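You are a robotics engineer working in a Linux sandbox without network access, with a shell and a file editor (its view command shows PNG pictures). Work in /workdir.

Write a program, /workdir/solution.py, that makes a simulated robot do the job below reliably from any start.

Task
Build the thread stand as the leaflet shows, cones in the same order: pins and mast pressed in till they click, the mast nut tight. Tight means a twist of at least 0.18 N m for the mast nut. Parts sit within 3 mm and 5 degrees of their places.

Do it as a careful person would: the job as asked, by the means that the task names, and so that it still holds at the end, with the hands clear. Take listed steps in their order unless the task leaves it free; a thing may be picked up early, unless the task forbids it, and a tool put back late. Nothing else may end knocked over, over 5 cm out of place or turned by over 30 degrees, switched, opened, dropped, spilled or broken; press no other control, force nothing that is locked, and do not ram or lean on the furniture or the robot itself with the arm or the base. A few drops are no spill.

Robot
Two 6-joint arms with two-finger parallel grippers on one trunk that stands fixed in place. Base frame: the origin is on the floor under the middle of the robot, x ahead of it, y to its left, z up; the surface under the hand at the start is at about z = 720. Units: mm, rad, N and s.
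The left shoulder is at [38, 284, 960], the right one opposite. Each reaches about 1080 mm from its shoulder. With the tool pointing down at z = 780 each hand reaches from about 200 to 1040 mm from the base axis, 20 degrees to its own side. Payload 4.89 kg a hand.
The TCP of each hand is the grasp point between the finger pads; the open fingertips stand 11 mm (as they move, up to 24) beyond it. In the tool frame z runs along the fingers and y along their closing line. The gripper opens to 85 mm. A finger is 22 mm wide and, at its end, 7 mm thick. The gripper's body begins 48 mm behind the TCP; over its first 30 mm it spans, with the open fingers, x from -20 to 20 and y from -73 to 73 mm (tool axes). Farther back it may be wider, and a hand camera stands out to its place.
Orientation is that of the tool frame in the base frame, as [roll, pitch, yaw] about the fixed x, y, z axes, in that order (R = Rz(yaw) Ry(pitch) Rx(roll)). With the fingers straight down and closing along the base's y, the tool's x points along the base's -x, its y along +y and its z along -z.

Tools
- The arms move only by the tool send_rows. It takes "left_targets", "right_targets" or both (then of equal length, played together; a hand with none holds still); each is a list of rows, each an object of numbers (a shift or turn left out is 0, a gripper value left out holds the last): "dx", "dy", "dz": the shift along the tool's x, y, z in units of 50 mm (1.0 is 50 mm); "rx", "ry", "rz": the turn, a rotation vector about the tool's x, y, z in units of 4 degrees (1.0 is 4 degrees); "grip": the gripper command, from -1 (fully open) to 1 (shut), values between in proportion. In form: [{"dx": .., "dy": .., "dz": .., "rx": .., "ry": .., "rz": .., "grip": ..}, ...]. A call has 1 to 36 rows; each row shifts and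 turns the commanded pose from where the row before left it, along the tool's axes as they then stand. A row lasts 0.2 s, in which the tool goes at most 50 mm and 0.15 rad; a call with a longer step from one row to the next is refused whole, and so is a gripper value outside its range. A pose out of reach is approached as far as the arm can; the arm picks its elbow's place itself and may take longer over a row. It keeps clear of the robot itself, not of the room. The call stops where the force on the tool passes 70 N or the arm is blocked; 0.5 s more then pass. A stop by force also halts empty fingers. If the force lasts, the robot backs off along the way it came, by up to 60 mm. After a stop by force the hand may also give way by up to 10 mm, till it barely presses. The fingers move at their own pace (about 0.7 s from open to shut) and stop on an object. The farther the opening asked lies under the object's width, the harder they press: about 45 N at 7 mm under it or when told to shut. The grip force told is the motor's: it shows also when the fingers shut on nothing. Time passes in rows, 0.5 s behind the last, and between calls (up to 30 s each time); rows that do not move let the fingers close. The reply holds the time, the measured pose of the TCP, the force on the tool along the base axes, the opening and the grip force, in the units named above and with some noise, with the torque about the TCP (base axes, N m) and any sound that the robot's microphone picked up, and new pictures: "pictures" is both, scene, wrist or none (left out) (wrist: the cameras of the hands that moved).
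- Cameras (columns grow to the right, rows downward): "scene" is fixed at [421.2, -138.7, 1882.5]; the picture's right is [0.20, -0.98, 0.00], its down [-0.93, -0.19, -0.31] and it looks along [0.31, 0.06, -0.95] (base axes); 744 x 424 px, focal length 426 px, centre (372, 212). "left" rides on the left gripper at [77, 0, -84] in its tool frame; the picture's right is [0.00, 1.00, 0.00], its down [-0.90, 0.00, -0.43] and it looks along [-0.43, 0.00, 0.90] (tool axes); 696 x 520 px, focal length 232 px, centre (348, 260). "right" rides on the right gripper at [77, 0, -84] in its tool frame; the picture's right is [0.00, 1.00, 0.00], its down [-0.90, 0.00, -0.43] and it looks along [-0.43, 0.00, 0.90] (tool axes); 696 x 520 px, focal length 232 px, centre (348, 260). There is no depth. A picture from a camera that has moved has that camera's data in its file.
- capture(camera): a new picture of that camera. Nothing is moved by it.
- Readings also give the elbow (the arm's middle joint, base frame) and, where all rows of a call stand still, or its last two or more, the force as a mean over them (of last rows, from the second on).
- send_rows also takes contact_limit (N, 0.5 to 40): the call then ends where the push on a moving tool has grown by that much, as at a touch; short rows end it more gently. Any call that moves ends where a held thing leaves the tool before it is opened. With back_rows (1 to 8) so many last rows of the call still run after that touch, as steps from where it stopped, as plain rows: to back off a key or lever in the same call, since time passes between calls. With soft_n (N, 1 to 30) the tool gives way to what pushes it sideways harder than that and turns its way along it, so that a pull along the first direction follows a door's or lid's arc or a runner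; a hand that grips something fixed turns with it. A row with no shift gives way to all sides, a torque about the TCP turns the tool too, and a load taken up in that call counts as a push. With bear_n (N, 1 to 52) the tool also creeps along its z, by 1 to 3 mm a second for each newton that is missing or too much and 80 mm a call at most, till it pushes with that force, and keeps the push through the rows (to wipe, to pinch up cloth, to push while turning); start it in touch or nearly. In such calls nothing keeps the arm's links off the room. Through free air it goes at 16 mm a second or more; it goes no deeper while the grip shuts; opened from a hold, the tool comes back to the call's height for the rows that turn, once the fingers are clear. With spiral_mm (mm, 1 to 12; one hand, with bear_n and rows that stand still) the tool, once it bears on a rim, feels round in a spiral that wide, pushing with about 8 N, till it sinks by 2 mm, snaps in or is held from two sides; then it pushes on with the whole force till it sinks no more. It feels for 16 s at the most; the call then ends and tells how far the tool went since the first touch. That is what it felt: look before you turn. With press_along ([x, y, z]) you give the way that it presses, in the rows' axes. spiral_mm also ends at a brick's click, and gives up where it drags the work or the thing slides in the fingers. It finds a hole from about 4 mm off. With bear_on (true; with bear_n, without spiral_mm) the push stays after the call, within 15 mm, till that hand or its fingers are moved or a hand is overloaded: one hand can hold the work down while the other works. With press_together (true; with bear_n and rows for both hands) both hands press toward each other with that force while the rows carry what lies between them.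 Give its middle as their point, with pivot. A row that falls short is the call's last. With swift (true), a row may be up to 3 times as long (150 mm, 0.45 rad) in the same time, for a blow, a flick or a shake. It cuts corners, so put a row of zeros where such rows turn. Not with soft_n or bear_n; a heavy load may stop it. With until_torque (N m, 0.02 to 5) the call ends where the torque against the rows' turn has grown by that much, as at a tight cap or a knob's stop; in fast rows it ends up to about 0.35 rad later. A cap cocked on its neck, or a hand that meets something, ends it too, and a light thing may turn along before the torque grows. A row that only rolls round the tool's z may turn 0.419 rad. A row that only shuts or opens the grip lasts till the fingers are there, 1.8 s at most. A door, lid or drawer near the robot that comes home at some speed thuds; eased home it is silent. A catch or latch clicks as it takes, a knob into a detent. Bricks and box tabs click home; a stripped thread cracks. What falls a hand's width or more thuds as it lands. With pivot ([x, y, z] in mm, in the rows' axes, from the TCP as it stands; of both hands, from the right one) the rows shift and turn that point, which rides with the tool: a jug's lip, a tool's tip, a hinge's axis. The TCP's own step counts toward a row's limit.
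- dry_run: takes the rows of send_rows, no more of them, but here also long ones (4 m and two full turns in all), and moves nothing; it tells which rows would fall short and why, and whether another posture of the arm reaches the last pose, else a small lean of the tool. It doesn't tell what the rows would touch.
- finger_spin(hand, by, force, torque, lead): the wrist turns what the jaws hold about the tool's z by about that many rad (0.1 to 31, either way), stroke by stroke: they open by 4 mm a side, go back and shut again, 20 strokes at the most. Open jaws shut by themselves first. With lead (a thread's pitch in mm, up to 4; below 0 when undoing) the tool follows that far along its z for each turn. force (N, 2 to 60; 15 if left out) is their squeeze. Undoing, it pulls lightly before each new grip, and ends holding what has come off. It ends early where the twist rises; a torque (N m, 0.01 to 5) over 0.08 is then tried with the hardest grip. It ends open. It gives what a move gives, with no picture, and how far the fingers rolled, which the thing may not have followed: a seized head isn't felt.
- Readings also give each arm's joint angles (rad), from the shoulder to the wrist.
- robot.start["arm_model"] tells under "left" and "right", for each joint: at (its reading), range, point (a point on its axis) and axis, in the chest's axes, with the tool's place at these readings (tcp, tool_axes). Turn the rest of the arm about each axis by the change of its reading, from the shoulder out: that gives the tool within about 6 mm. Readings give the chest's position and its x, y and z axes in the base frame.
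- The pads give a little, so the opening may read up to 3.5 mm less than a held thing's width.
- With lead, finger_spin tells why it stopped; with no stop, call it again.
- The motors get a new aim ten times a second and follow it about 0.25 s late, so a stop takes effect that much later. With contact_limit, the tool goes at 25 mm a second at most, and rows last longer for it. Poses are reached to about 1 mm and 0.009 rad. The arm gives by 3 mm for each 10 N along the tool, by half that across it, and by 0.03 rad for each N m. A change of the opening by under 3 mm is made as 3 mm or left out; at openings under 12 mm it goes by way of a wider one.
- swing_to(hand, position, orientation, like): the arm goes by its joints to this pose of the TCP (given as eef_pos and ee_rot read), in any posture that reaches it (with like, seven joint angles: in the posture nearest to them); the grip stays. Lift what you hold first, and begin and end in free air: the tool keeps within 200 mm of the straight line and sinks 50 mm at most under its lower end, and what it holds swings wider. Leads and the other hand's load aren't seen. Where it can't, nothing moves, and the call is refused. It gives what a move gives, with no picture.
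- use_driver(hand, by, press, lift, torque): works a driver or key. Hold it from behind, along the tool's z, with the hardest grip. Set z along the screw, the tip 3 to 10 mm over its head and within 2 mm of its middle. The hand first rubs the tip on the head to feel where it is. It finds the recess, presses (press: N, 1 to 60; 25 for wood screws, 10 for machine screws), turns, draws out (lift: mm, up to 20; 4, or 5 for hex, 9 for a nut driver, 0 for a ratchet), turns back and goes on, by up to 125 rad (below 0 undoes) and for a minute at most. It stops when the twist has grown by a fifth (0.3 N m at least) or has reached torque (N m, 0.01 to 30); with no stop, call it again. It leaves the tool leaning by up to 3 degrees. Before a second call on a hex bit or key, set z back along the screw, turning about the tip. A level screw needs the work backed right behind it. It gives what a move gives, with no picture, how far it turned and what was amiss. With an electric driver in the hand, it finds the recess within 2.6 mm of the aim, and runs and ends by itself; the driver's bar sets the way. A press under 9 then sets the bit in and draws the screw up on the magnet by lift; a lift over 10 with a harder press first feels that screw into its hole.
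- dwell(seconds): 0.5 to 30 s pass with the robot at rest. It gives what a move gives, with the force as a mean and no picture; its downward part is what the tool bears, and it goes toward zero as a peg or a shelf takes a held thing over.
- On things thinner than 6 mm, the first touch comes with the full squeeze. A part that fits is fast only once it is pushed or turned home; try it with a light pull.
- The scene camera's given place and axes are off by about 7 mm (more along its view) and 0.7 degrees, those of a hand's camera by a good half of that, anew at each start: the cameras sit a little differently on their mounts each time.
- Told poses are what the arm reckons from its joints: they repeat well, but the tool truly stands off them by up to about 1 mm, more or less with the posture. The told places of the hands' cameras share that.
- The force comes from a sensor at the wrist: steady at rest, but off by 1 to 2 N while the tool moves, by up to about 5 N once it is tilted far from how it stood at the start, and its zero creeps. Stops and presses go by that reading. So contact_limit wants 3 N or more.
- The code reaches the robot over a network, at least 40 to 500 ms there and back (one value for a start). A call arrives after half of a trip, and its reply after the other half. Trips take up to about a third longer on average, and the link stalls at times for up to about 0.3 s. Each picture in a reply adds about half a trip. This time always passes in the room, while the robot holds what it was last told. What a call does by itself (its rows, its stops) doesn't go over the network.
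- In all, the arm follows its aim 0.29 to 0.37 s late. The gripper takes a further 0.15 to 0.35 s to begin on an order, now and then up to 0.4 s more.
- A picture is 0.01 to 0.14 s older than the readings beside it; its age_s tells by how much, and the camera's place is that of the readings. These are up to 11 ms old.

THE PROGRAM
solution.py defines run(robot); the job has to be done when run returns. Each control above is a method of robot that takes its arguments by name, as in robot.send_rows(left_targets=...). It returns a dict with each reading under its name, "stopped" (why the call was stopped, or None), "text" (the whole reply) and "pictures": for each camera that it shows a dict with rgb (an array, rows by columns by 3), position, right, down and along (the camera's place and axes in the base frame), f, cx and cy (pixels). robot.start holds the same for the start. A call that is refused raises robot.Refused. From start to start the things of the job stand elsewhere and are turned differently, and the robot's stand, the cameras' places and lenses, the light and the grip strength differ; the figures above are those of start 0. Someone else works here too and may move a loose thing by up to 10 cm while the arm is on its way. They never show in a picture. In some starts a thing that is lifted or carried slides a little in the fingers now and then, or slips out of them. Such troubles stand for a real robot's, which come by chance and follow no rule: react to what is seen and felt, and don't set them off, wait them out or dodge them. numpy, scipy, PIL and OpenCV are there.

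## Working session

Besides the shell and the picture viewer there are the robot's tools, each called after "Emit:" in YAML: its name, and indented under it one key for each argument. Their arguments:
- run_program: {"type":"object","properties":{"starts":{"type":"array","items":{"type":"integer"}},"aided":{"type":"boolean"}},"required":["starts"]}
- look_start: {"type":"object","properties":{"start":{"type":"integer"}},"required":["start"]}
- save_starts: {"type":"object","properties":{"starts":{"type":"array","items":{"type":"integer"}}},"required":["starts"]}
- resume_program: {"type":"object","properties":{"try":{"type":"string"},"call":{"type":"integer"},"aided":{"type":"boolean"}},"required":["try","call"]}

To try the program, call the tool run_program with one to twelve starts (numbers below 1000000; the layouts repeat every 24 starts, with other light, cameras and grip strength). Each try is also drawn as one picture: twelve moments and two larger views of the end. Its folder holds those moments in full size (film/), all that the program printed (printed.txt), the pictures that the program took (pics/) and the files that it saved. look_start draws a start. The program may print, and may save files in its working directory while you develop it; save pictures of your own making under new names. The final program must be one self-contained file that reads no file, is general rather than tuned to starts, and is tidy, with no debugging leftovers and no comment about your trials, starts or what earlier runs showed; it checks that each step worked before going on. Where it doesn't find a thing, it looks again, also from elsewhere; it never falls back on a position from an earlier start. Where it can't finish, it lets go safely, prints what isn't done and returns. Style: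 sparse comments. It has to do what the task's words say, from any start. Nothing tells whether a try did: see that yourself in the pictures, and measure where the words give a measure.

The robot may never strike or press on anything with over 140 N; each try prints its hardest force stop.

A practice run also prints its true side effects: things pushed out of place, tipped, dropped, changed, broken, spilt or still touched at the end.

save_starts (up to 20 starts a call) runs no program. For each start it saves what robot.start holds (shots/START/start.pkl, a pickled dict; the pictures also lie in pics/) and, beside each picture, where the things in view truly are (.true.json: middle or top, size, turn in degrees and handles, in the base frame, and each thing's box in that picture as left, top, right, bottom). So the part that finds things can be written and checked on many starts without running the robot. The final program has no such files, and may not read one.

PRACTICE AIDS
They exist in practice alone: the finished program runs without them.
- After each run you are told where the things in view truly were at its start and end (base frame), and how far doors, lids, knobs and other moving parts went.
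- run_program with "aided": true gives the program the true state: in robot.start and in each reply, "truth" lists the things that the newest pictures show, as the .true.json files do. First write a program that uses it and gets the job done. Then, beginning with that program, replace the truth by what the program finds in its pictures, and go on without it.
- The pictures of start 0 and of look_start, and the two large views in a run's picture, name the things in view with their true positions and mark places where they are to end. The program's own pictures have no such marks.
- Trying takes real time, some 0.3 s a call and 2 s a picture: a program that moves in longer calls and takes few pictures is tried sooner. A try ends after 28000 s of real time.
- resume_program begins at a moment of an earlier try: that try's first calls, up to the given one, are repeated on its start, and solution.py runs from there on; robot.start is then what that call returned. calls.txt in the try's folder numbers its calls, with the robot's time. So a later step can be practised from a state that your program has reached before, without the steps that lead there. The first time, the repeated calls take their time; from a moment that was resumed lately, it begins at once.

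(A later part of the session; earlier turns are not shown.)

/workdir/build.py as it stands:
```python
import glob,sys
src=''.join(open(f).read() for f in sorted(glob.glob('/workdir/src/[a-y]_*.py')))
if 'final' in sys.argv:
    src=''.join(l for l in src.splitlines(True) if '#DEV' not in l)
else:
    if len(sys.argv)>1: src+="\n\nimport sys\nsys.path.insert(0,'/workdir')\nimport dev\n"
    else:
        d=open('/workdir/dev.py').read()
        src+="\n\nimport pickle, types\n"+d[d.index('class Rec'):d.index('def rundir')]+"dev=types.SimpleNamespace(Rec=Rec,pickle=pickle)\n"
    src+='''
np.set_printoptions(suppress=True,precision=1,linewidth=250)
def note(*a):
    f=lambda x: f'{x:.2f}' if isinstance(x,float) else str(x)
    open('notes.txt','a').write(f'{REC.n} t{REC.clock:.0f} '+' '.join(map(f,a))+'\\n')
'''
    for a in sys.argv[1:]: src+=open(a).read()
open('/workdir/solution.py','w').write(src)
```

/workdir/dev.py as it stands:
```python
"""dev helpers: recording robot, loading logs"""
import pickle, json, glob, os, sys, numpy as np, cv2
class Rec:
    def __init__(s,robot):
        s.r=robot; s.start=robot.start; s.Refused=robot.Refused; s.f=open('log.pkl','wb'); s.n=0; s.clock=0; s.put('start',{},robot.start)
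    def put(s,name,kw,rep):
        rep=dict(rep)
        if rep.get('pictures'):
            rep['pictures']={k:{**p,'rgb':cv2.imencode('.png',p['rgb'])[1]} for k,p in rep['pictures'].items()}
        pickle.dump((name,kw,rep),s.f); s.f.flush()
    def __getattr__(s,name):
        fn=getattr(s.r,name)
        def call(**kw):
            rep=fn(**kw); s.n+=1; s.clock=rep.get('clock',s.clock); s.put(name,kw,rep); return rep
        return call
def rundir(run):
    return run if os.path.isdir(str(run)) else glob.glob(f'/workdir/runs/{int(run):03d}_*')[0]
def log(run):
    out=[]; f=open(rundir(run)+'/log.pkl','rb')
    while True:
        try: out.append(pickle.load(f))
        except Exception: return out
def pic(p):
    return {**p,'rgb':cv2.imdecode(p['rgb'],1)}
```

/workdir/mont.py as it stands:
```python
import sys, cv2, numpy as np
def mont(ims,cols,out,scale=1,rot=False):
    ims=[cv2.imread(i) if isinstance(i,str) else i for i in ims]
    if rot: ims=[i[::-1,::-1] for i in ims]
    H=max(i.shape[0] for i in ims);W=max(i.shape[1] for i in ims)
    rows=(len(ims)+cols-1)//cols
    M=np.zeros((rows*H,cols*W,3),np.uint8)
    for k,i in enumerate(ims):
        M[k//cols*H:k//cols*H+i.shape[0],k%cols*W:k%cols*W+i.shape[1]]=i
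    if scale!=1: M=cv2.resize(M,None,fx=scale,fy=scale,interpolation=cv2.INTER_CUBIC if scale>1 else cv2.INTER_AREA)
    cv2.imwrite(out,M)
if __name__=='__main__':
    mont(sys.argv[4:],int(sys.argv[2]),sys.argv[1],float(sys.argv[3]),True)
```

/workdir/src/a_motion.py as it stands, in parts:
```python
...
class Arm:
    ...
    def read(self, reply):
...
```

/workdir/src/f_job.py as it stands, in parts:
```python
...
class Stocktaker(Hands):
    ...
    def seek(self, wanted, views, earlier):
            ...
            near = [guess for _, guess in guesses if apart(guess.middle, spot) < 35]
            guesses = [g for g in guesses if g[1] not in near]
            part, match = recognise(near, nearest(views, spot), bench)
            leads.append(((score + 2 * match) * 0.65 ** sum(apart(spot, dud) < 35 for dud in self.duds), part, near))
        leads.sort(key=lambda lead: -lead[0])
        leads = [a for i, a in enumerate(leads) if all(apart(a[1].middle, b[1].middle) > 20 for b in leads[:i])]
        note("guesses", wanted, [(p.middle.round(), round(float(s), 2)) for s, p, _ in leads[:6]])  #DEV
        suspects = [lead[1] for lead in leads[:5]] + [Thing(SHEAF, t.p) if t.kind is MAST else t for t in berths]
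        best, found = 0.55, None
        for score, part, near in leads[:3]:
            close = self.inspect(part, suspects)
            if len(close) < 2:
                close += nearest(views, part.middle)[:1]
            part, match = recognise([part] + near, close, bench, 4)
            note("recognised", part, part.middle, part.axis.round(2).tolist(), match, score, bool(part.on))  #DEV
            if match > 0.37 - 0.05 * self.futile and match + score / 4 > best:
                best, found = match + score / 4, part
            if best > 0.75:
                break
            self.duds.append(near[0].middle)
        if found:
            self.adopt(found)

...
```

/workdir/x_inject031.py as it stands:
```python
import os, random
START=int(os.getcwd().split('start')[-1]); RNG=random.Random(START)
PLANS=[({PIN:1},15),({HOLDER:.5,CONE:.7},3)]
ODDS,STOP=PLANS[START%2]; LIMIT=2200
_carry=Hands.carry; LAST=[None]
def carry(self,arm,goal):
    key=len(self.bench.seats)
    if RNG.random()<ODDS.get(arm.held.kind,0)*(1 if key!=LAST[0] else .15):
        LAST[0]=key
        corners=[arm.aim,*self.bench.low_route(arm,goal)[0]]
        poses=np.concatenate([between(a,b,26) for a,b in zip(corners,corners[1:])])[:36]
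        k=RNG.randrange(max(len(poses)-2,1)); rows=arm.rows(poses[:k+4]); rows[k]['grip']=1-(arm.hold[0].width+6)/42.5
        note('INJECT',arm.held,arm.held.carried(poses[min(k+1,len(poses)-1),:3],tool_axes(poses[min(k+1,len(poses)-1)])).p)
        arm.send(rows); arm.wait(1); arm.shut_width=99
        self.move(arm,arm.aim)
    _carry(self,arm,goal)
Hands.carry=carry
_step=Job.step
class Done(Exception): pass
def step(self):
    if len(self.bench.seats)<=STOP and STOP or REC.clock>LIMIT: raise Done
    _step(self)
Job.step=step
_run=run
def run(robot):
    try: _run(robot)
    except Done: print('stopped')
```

View /workdir/v/a.png

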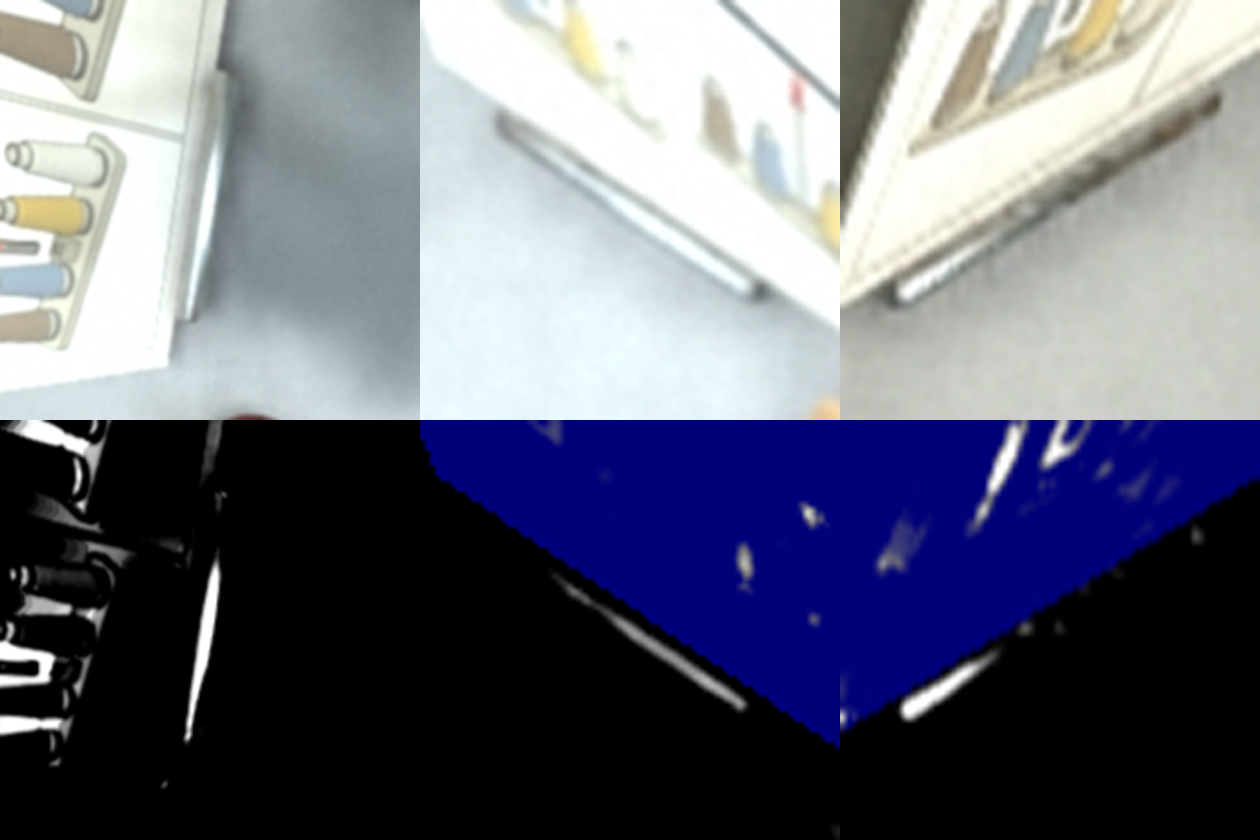

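```bash
cd /workdir && export OMP_NUM_THREADS=1 && python - <<'EOF'
import re
p='src/f_job.py'; s=open(p).read()
s=s.replace("""        best, found = 0.55, None
""","""        best, found = 0.55 - 0.1 * self.futile, None
""")
s=s.replace("if match > 0.37 - 0.05 * self.futile and match + score / 4 > best:","if match > 0.37 - 0.07 * self.futile and match + score / 4 > best:")
open(p,'w').write(s)
EOF
(KIND=pin timeout 560 python t32.py '0[23]*' > e1.log 2>&1 &) ; timeout 560 python t8.py 13 23 2>&1 | tail -20; cat t54.py
```

```text
13 (n10 h50-75 g32 0s) pir0/1 (n18 h50-75 g26 1s) pir0/1 (n13 h50-75 g27 1s) pir0/1 (n14 h50-75 g24 1s) pir20/2 (n7 h110-136 g32 0s) par0/5 (n21 h61-135 g26 1s) par0/5 (n15 h62-135 g26 1s) par0/5 (n14 h62-135 g24 0s) par0/5 (n7 h89-113 g15 0s) hol0/0 (n17 h44-136 g26 1s) hol0/1 (n7 h89-113 g15 0s) hor10/1 (n18 h64-136 g28 1s) hol20/1 (n15 h43-136 g28 1s) col-10/1 (n24 h44-135 g28 1s) col20/1 (n14 h43-135 g29 2s) cor30/2 (n11 h44-136 g25 1s) cor50/7 (n18 h49-76 g16 1s) mar45/3 (n11 h190-293 g22 1s) gur0/2 (n11 h168-266 g24 1s) nur0/0 68s gap15
23 DRAG (n9 h65-68 g27 0s) [guide>[ 631. -130.] 5] (n9 h50-75 g29 0s) pir20/2 (n13 h50-75 g31 0s) pir-10/2 (n21 h50-75 g30 1s) pir10/2 (n20 h50-75 g25 1s) pir20/2 (n8 h98-136 g36 0s) par0/5 (n14 h62-135 g33 1s) par0/5 (n15 h62-135 g28 0s) par0/5 (n21 h61-135 g28 1s) par10/6 (n13 h43-136 g27 1s) hol0/0 (n9 h67-136 g28 1s) hor0/0 (n12 h64-135 g27 0s) hol0/0 (n11 h65-136 g26 1s) hol40/3 (n11 h65-136 g29 1s) col10/1 (n10 h54-112 g15 1s) col10/1 (n23 h42-135 g29 2s) col20/1 (n22 h42-135 g26 2s) col30/2 (n20 h35-76 g17 2s) mar45/3 (n20 h169-269 g17 2s) gur10/1 (n25 h44-266 g17 1s) nur0/1 70s gap15
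# planner sweep over random resting poses. argv: kinds(comma) n layouts...
from t8 import *
import core,os
cv2.setNumThreads(1)
K={k.name:k for k in PARTS}
class Fin(Exception): pass
def at(arm,q): arm.q=q.copy(); arm.aim=q.copy(); arm.p=q[:3].copy(); arm.R=tool_axes(q)
def staged(i,kind,rng):
    j=job(i); b=j.bench
    for a in j.arms: a.table=720; a.jaws=lambda w:None; at(a,j.station(a,HOME))
    for m in j.missing(): b.seats.remove(m)
    n=sum(s.kind is kind for s in b.seats); k=rng.integers(n)
    while True:
        s=b.seats[0]; part=next(t for t in b.loose(s.kind) if str(t)==str(s)); b.things.remove(part)
        if s.kind is kind:
            if k==0: return j,part,s
            k-=1
        b.fill(s)
def sample(j,part,seat,rng):
    b=j.bench; kind=part.kind
    for _ in range(300):
        u=rng.uniform(0,1); post=kind.postures[rng.integers(len(kind.postures))]
        xy=part.p[:2]*(1-u)+seat.p[:2]*u+rng.normal(size=2)*(50 if kind in(MAST,GUIDE,PAD) else 75)
        t=b.rest(part,post,xy,rng.uniform(-np.pi,np.pi)); sk=t.skin
        if sk[:,0].max()>b.wall or sk[:,0].min()<400 or abs(sk[:,1]).max()>620: continue
        slope=abs(np.arcsin((t.R@post.T)[2,0]))
        if slope>(0.3 if kind in(MAST,GUIDE,PIN,PAD) else .05): continue
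        if min(o.distance(sk+UP).min() for o in b.things if not(o.kind in FLAT))>0 and min(o.distance(sk+UP*.5).min() for o in b.things if o.kind in FLAT)>-3: return t
def solve(j,t):
    b=j.bench; out=[]; b.things.append(t); j.strays.append(t); j.prepared_for=t.kind
    def pick(way):
        arm=way.arm; arm.width=way.hold[0].opening
        for a in j.arms: at(a,j.station(a,HOME))
        g=b.route(arm,backed_off(way.q,70),arm.width)[2]
        if g<0: out.append(f'RGAP{g:.0f}')
        at(arm,way.q); arm.width=way.hold[0].width
        arm.held,arm.hold=as_held(way.part,way.hold[0],arm),way.hold; b.things.remove(way.part); at(arm,moved(way.q,UP*b.rise(way.part))); j.c=way.cost
    def put(way,h):
        arm=way.arm; g=b.low_route(arm,holding(arm,way.part,way.q[3],h))[1]
        if g<0: out.append(f'GAP{g:.0f}')
        arm.held=None
    def put_down(way): put(way,25); b.things.append(way.part); j.strays.append(way.part); out.append(f'aside({way.part.kind.name[:2]} {j.c+way.cost:.0f})')
    def mount(arm):
        way=cheapest(w for s in b.seats if str(s)==str(arm.held) for w in b.ways(arm,s,[arm.hold],True))
        put(way,SEATS[way.part.kind].hover); out.append(f'ok{j.c+way.cost:.0f}'); raise Fin
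    def shove(way):
        part,stroke=way.part,way.stroke
        if way.cost==np.inf: return False
        b.things.remove(part); post=min(part.kind.postures,key=lambda p:min(norm(spin(y)@p-part.R) for y in np.radians(np.arange(0,360,5))))
        n=part.shifted(stroke*(1-12/norm(stroke))); n.p[2]+=b.ground(n.skin).max()-n.skin[:,2].min()
        b.things.append(n); j.strays.append(n); out.append(f'shove{norm(stroke):.0f}'); return True
    j.pick,j.put_down,j.mount,j.shove=pick,put_down,mount,shove
    try:
        for n in range(9): j.step()
        out.append('FAIL loop')
    except Fin: pass
    except Trouble as e: out.append('FAIL')
    return ' '.join(out)
def make(i,name,seed):
    rng=np.random.default_rng([i,seed,len(name),ord(name[0])]); j,part,seat=staged(i,K[name],rng); return j,sample(j,part,seat,rng)
def one(a):
    j,t=make(*a); t0=time.time()
    if t is None: return f'{a} none'
    d=f'{a} {(t.middle-j.base.p).round()} at {t.middle[:2].round()} ax{t.axis.round(1)} y{t.R[2,1]:.0f}'
    return f'{d} -> {solve(j,t)} {time.time()-t0:.0f}s'
if __name__=='__main__':
    if os.environ.get('CASES'): jobs=eval(os.environ['CASES'])
    else: jobs=[(i,name,s) for name in sys.argv[1].split(',') for i in ([int(a) for a in sys.argv[3:]] or range(24)) for s in range(int(sys.argv[2]))]
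    with Pool(2) as p:
        for l in p.imap(one,jobs): print(l,flush=True)
```

```bash
cd /workdir && export OMP_NUM_THREADS=1 && sleep 200; cat e1.log; pgrep -f t32.py; timeout 350 python t54.py mast,guide,nut 1 1 5 9 14 18 22 2>&1 | tail -20
```

```text
100 0  pin [90] leads 1.17@2 0.85@303 0.75@260 0.54@218 -0.16@298 rec 0.68@1 t90 ADOPT@1.4 21s
102 0  pin [90] leads 1.38@194 1.37@1 0.14@176 0.01@258 -0.03@207 rec 0.43@194 t0 ADOPT@194.0 16s
102 1  pin [90] leads 1.57@2 1.31@48 0.89@341 0.43@256 -0.01@102 rec 0.76@1 t90 ADOPT@1.2 16s
102 2  pin [90] leads 1.88@2 1.50@179 0.36@118 0.23@142 0.10@219 rec 0.76@1 t90 ADOPT@1.2 17s
102 3  pin [90] leads 1.38@51 1.28@35 0.66@238 0.16@206 0.08@275 rec 0.89@50 t0 ADOPT@50.4 7s
102 6  pin [90] leads 1.85@7 1.69@148 0.56@364 0.09@407 0.03@450 rec 0.73@2 t91 ADOPT@1.9 12s
103 0  pin [0] leads 1.69@1 0.05@179 -0.29@235 -0.29@330 -0.30@403 rec 0.61@1 t0 ADOPT@0.8 8s
108 0  pin [90] leads 1.91@38 -0.05@337 -0.30@416 -0.40@154 -0.40@230 rec 0.65@2 t90 ADOPT@2.4 10s
112 0  pin [0] leads 1.68@2 -0.29@377 -0.30@209 -0.30@276 -0.30@453 rec 0.51@2 t0 ADOPT@2.0 8s
117 0  pin [72] leads 1.93@23 0.22@305 0.01@126 -0.39@228 rec 0.39@3 t73 ADOPT@3.1 8s
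117 1  pin [90] leads 1.66@1 1.49@56 0.98@85 0.27@109 0.13@182 rec 0.72@2 t90 ADOPT@1.8 13s
117 6  pin [90] leads 0.87@6 0.40@51 0.24@285 -0.09@275 -0.17@318 rec 0.29@8 t90 rec -0.05@54 t90 rec 0.47@284 t0 10s
t99 0  pin [90] leads 1.11@4 0.88@133 -0.23@106 -0.25@286 -0.30@364 rec 0.73@0 t90 ADOPT@0.4 8s
t99 1  pin [90] leads 1.45@9 0.01@226 -0.15@136 -0.21@262 -0.26@76 rec 0.57@1 t90 ADOPT@1.3 11s
t99 2  pin [90] leads 1.08@4 0.86@248 0.35@184 0.12@293 0.08@209 rec 0.70@1 t90 ADOPT@0.8 13s
t99 3  pin [90] leads 1.16@6 0.10@312 -0.07@267 -0.24@149 -0.29@140 rec 0.71@1 t90 ADOPT@0.6 10s
t99 4  pin [90] leads 1.40@1 1.35@52 0.87@105 0.13@144 0.00@185 rec 0.77@1 t90 ADOPT@0.6 10s
120 0  pin [90] leads 1.11@50 1.03@283 0.85@326 0.81@5 -0.14@402 rec 0.67@1 t89 ADOPT@1.2 13s
120 2  pin [0] leads 1.12@561 0.23@54 0.18@659 -0.09@704 -0.11@614 rec 0.57@554 t90 ADOPT@554.3 11s
120 4  pin [90, 0] leads 1.57@1 0.46@205 0.45@108 -0.05@412 -0.14@385 rec 0.75@2 t90 ADOPT@2.3 12s
122 1  pin [90] leads 1.34@1 1.17@422 0.83@377 0.52@332 -0.16@356 rec 0.74@1 t90 ADOPT@0.6 11s
122 2  pin [90] leads 1.53@1 0.71@633 0.46@597 0.04@563 -0.24@701 rec 0.69@1 t89 ADOPT@0.7 11s
124 0  pin [90] leads 0.90@2 0.75@144 0.74@230 0.59@186 0.00@170 rec 0.56@1 t90 ADOPT@1.3 13s
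15322
15326
(1, 'mast', 0) [  52. -258.   35.] at [ 799. -338.] ax[ 0.8 -0.5  0.1] y0 -> ok10 2s
(5, 'mast', 0) [  18. -340.   13.] at [ 815. -320.] ax[-0.6  0.8  0. ] y1 -> ok14 3s
(9, 'mast', 0) [ 101. -362.   46.] at [ 848. -291.] ax[ 0.3 -1.   0. ] y0 -> ok6 2s
(14, 'mast', 0) [  78. -125.   41.] at [ 874. -105.] ax[ 0.4 -0.9  0.1] y1 -> ok12 3s
(18, 'mast', 0) [ 102. -204.   35.] at [ 899. -133.] ax[ 0.  -1.   0.3] y0 -> ok5 2s
(22, 'mast', 0) [  22. -195.   23.] at [ 768. -177.] ax[-0.4 -0.9  0. ] y0 -> ok4 3s
(1, 'guide', 0) [-86. -36.  21.] at [ 660. -116.] ax[0.  0.1 1. ] y0 -> ok5 2s
(5, 'guide', 0) [-102.  -43.   15.] at [695. -22.] ax[-0.  -0.1  1. ] y0 -> ok5 3s
(9, 'guide', 0) [-51. -30.  38.] at [696.  41.] ax[-0.2 -0.1  1. ] y0 -> GAP-0 aside(gu 10) ok0 16s
(14, 'guide', 0) [-165.  -45.    9.] at [631. -26.] ax[-0. -0.  1.] y-0 -> ok5 3s
(18, 'guide', 0) [-137.  -10.    5.] at [661.  61.] ax[0. 0. 1.] y0 -> ok9 2s
(22, 'guide', 0) [-125.   80.   21.] at [621.  98.] ax[0.  0.1 1. ] y0 -> ok4 2s
(1, 'nut', 0) [-196. -144.    8.] at [ 550. -224.] ax[-0. -0. -1.] y0 -> aside(nu 9) aside(nu 3) ok0 102s
(5, 'nut', 0) [-124. -373.    8.] at [ 672. -353.] ax[-0. -0. -1.] y0 -> aside(nu 10) aside(nu 3) ok0 98s
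(9, 'nut', 0) [-184.   22.   14.] at [563.  93.] ax[-0.1  1.   0. ] y0 -> aside(nu 8) ok0 55s
(14, 'nut', 0) [-362.  -68.   14.] at [434. -49.] ax[-0.4  0.9  0. ] y0 -> aside(nu 3) ok0 44s
(18, 'nut', 0) [  31. -222.   12.] at [ 828. -151.] ax[ 0. -0. -1.] y0 -> aside(nu 12) aside(nu 3) ok0 79s
(22, 'nut', 0) [ 169. -575.    8.] at [ 916. -556.] ax[-0.  0. -1.] y0 -> aside(nu 9) aside(nu 3) ok0 76s
```

```bash
cd /workdir; tail -n +24 e1.log; pgrep -af "t32|t54|t8"; cat core.py | head -60
```

```text
128 0  pin [90] leads 1.35@26 1.05@317 0.88@358 0.06@88 0.00@249 rec 0.58@2 t90 ADOPT@1.6 18s
130 0  pin [90] leads 1.66@2 1.19@349 0.89@310 0.32@350 -0.30@160 rec 0.60@1 t89 ADOPT@1.4 20s
130 1  pin [90] leads 1.58@3 1.08@153 0.30@115 0.26@216 0.24@209 rec 0.64@3 t90 ADOPT@2.9 22s
130 2  pin [90] leads 1.58@1 0.31@218 0.27@116 0.04@252 -0.00@188 rec 0.66@1 t90 ADOPT@0.8 18s
import glob as _g
import os as _o
for _f in sorted(_g.glob('/workdir/'+_o.environ.get('SRC','src')+'/[a-y]_*.py')): exec(compile(open(_f).read(),_f,'exec'))
note=lambda *a: None
np.set_printoptions(suppress=True,precision=2,linewidth=170)
import dev, data, glob, pickle, time
from mont import mont
class FakeRobot:
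    def __init__(s,start): s.start=start
def load_survey(start):
    L=dev.log(glob.glob(f'/workdir/runs/01[123]_start{start}')[0])
    arms={s:Arm(FakeRobot(L[0][2]),s) for s in ('left','right')}; V={'left':[],'right':[]}
    for name,kw,rep in L[1:]:
        if name=='send_rows':
            for s in arms:
                if s+'_targets' in kw: arms[s].read(rep)
        elif kw['camera'] in arms: V[kw['camera']].append(View(dev.pic(rep['pictures'][kw['camera']]),arms[kw['camera']]))
    return arms,V,L[0][2]['truth']+[t for _,_,r in L[1:] for t in r.get('truth',[])]
def save(ims,cols,scale=1,name='a'):
    mont([np.ascontiguousarray(np.clip(i if i.ndim==3 else np.dstack([i]*3),0,255).astype(np.uint8)[...,::-1]) for i in ims],cols,f'/workdir/v/{name}.png',scale)
def overlay(view,things,zoom=3,pad=25,box=None,text=''):
    pts=[]
    for t in things:
        e=edge_points(view,t,view.hand); pts.append(view.project(t.to_world(e[:,0])))
    pts=np.concatenate(pts) if pts else np.zeros((0,2))
    if box is None:
        c=(pts.min(0)+pts.max(0))/2 if len(pts) else view.project(things[0].p); h=(np.ptp(pts,axis=0).max()/2+pad) if len(pts) else 60
    else: c,h=np.array(box[:2]),box[2]
    S=zoom if zoom>20 else int(2*h*zoom); k=S/(2*h)
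    M=np.array([[-k,0,S/2+k*c[0]],[0,-k,S/2+k*c[1]]])
    im=cv2.warpAffine(np.clip(view.rgb,0,255).astype(np.uint8),M,(S,S),flags=cv2.INTER_CUBIC)
    for p in pts@M[:,:2].T+M[:,2]: cv2.circle(im,(int(p[0]*8),int(p[1]*8)),8,(0,255,0),-1,cv2.LINE_AA,3)
    cv2.putText(im,text,(2,12),0,0.42,(255,0,255),1)
    return im
def calibrated(s):
    arms,V,T=load_survey(s); cal=pickle.load(open('/workdir/cal.pkl','rb'))
    for side,a in arms.items():
        a.camera_fix,a.table,a.table_colour=cal[s,side]; a.table=getattr(a,"table",None) or 720
        for v in V[side]: v.refresh()
    T=list({(t['name'],round(t['centre'][0]),round(t['centre'][1])):t for t in T}.values())
    return arms,V,T
class _A: pass
def old(path,width=85):
    rep=pickle.load(open('/workdir/runs/'+path+'.pkl','rb')); side,p=list(rep['pictures'].items())[0]
    a=_A(); a.held=None; a.camera_fix=np.load('/workdir/fix_l.npy' if side=='left' else '/workdir/fix_c.npy'); a.table=getattr(a,"table",None) or 720; a.width=width
    M=np.array([p['right'],p['down'],p['along']]); a.R=M.T@np.array([[0,1,0],[-.9,0,-.43],[-.43,0,.9]]); a.p=np.array(p['position'])-a.R@[77,0,-84]
    a.table_colour=np.full(3,140.); v=View(p,a); P=Plan((700,0),(250,500),10).level(720); a.table_colour=np.median(v.sample(v.rgb,P)[v.shows(P)],0)
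    return v
def replay(run):
    """views of a dev run by call number, with the calibration that the run found"""
    L=dev.log(run if '/' in str(run) else glob.glob(f'/workdir/runs/{run}*')[0])
    arms={s:Arm(FakeRobot(L[0][2]),s) for s in ('left','right')}; V={}; lazy={}
    import copy
    for i,(name,kw,rep) in enumerate(L[1:],1):
        if name!='capture':
            for s in arms:
                if s+'_eef_pos' in rep: arms[s].read(rep)
        elif kw['camera'] in arms: lazy[i]=(rep['pictures'][kw['camera']],copy.copy(arms[kw['camera']]))
    cf=dev.rundir(run if '/' in str(run) else glob.glob(f'/workdir/runs/{run}*')[0])+'/cal.pkl'
    import os
```

```bash
cd /workdir && cp -r src old10 && sed -e 's/^PLANS=.*/PLANS=[({PIN:.8},15),({PIN:.8},15)]/' -e 's/LIMIT=2200/LIMIT=1700/' x_inject031.py > x_inject032.py && python build.py final && python lint.py && python build.py x_inject032.py
```

```text
long [(917, 123)] 2061
[]
```

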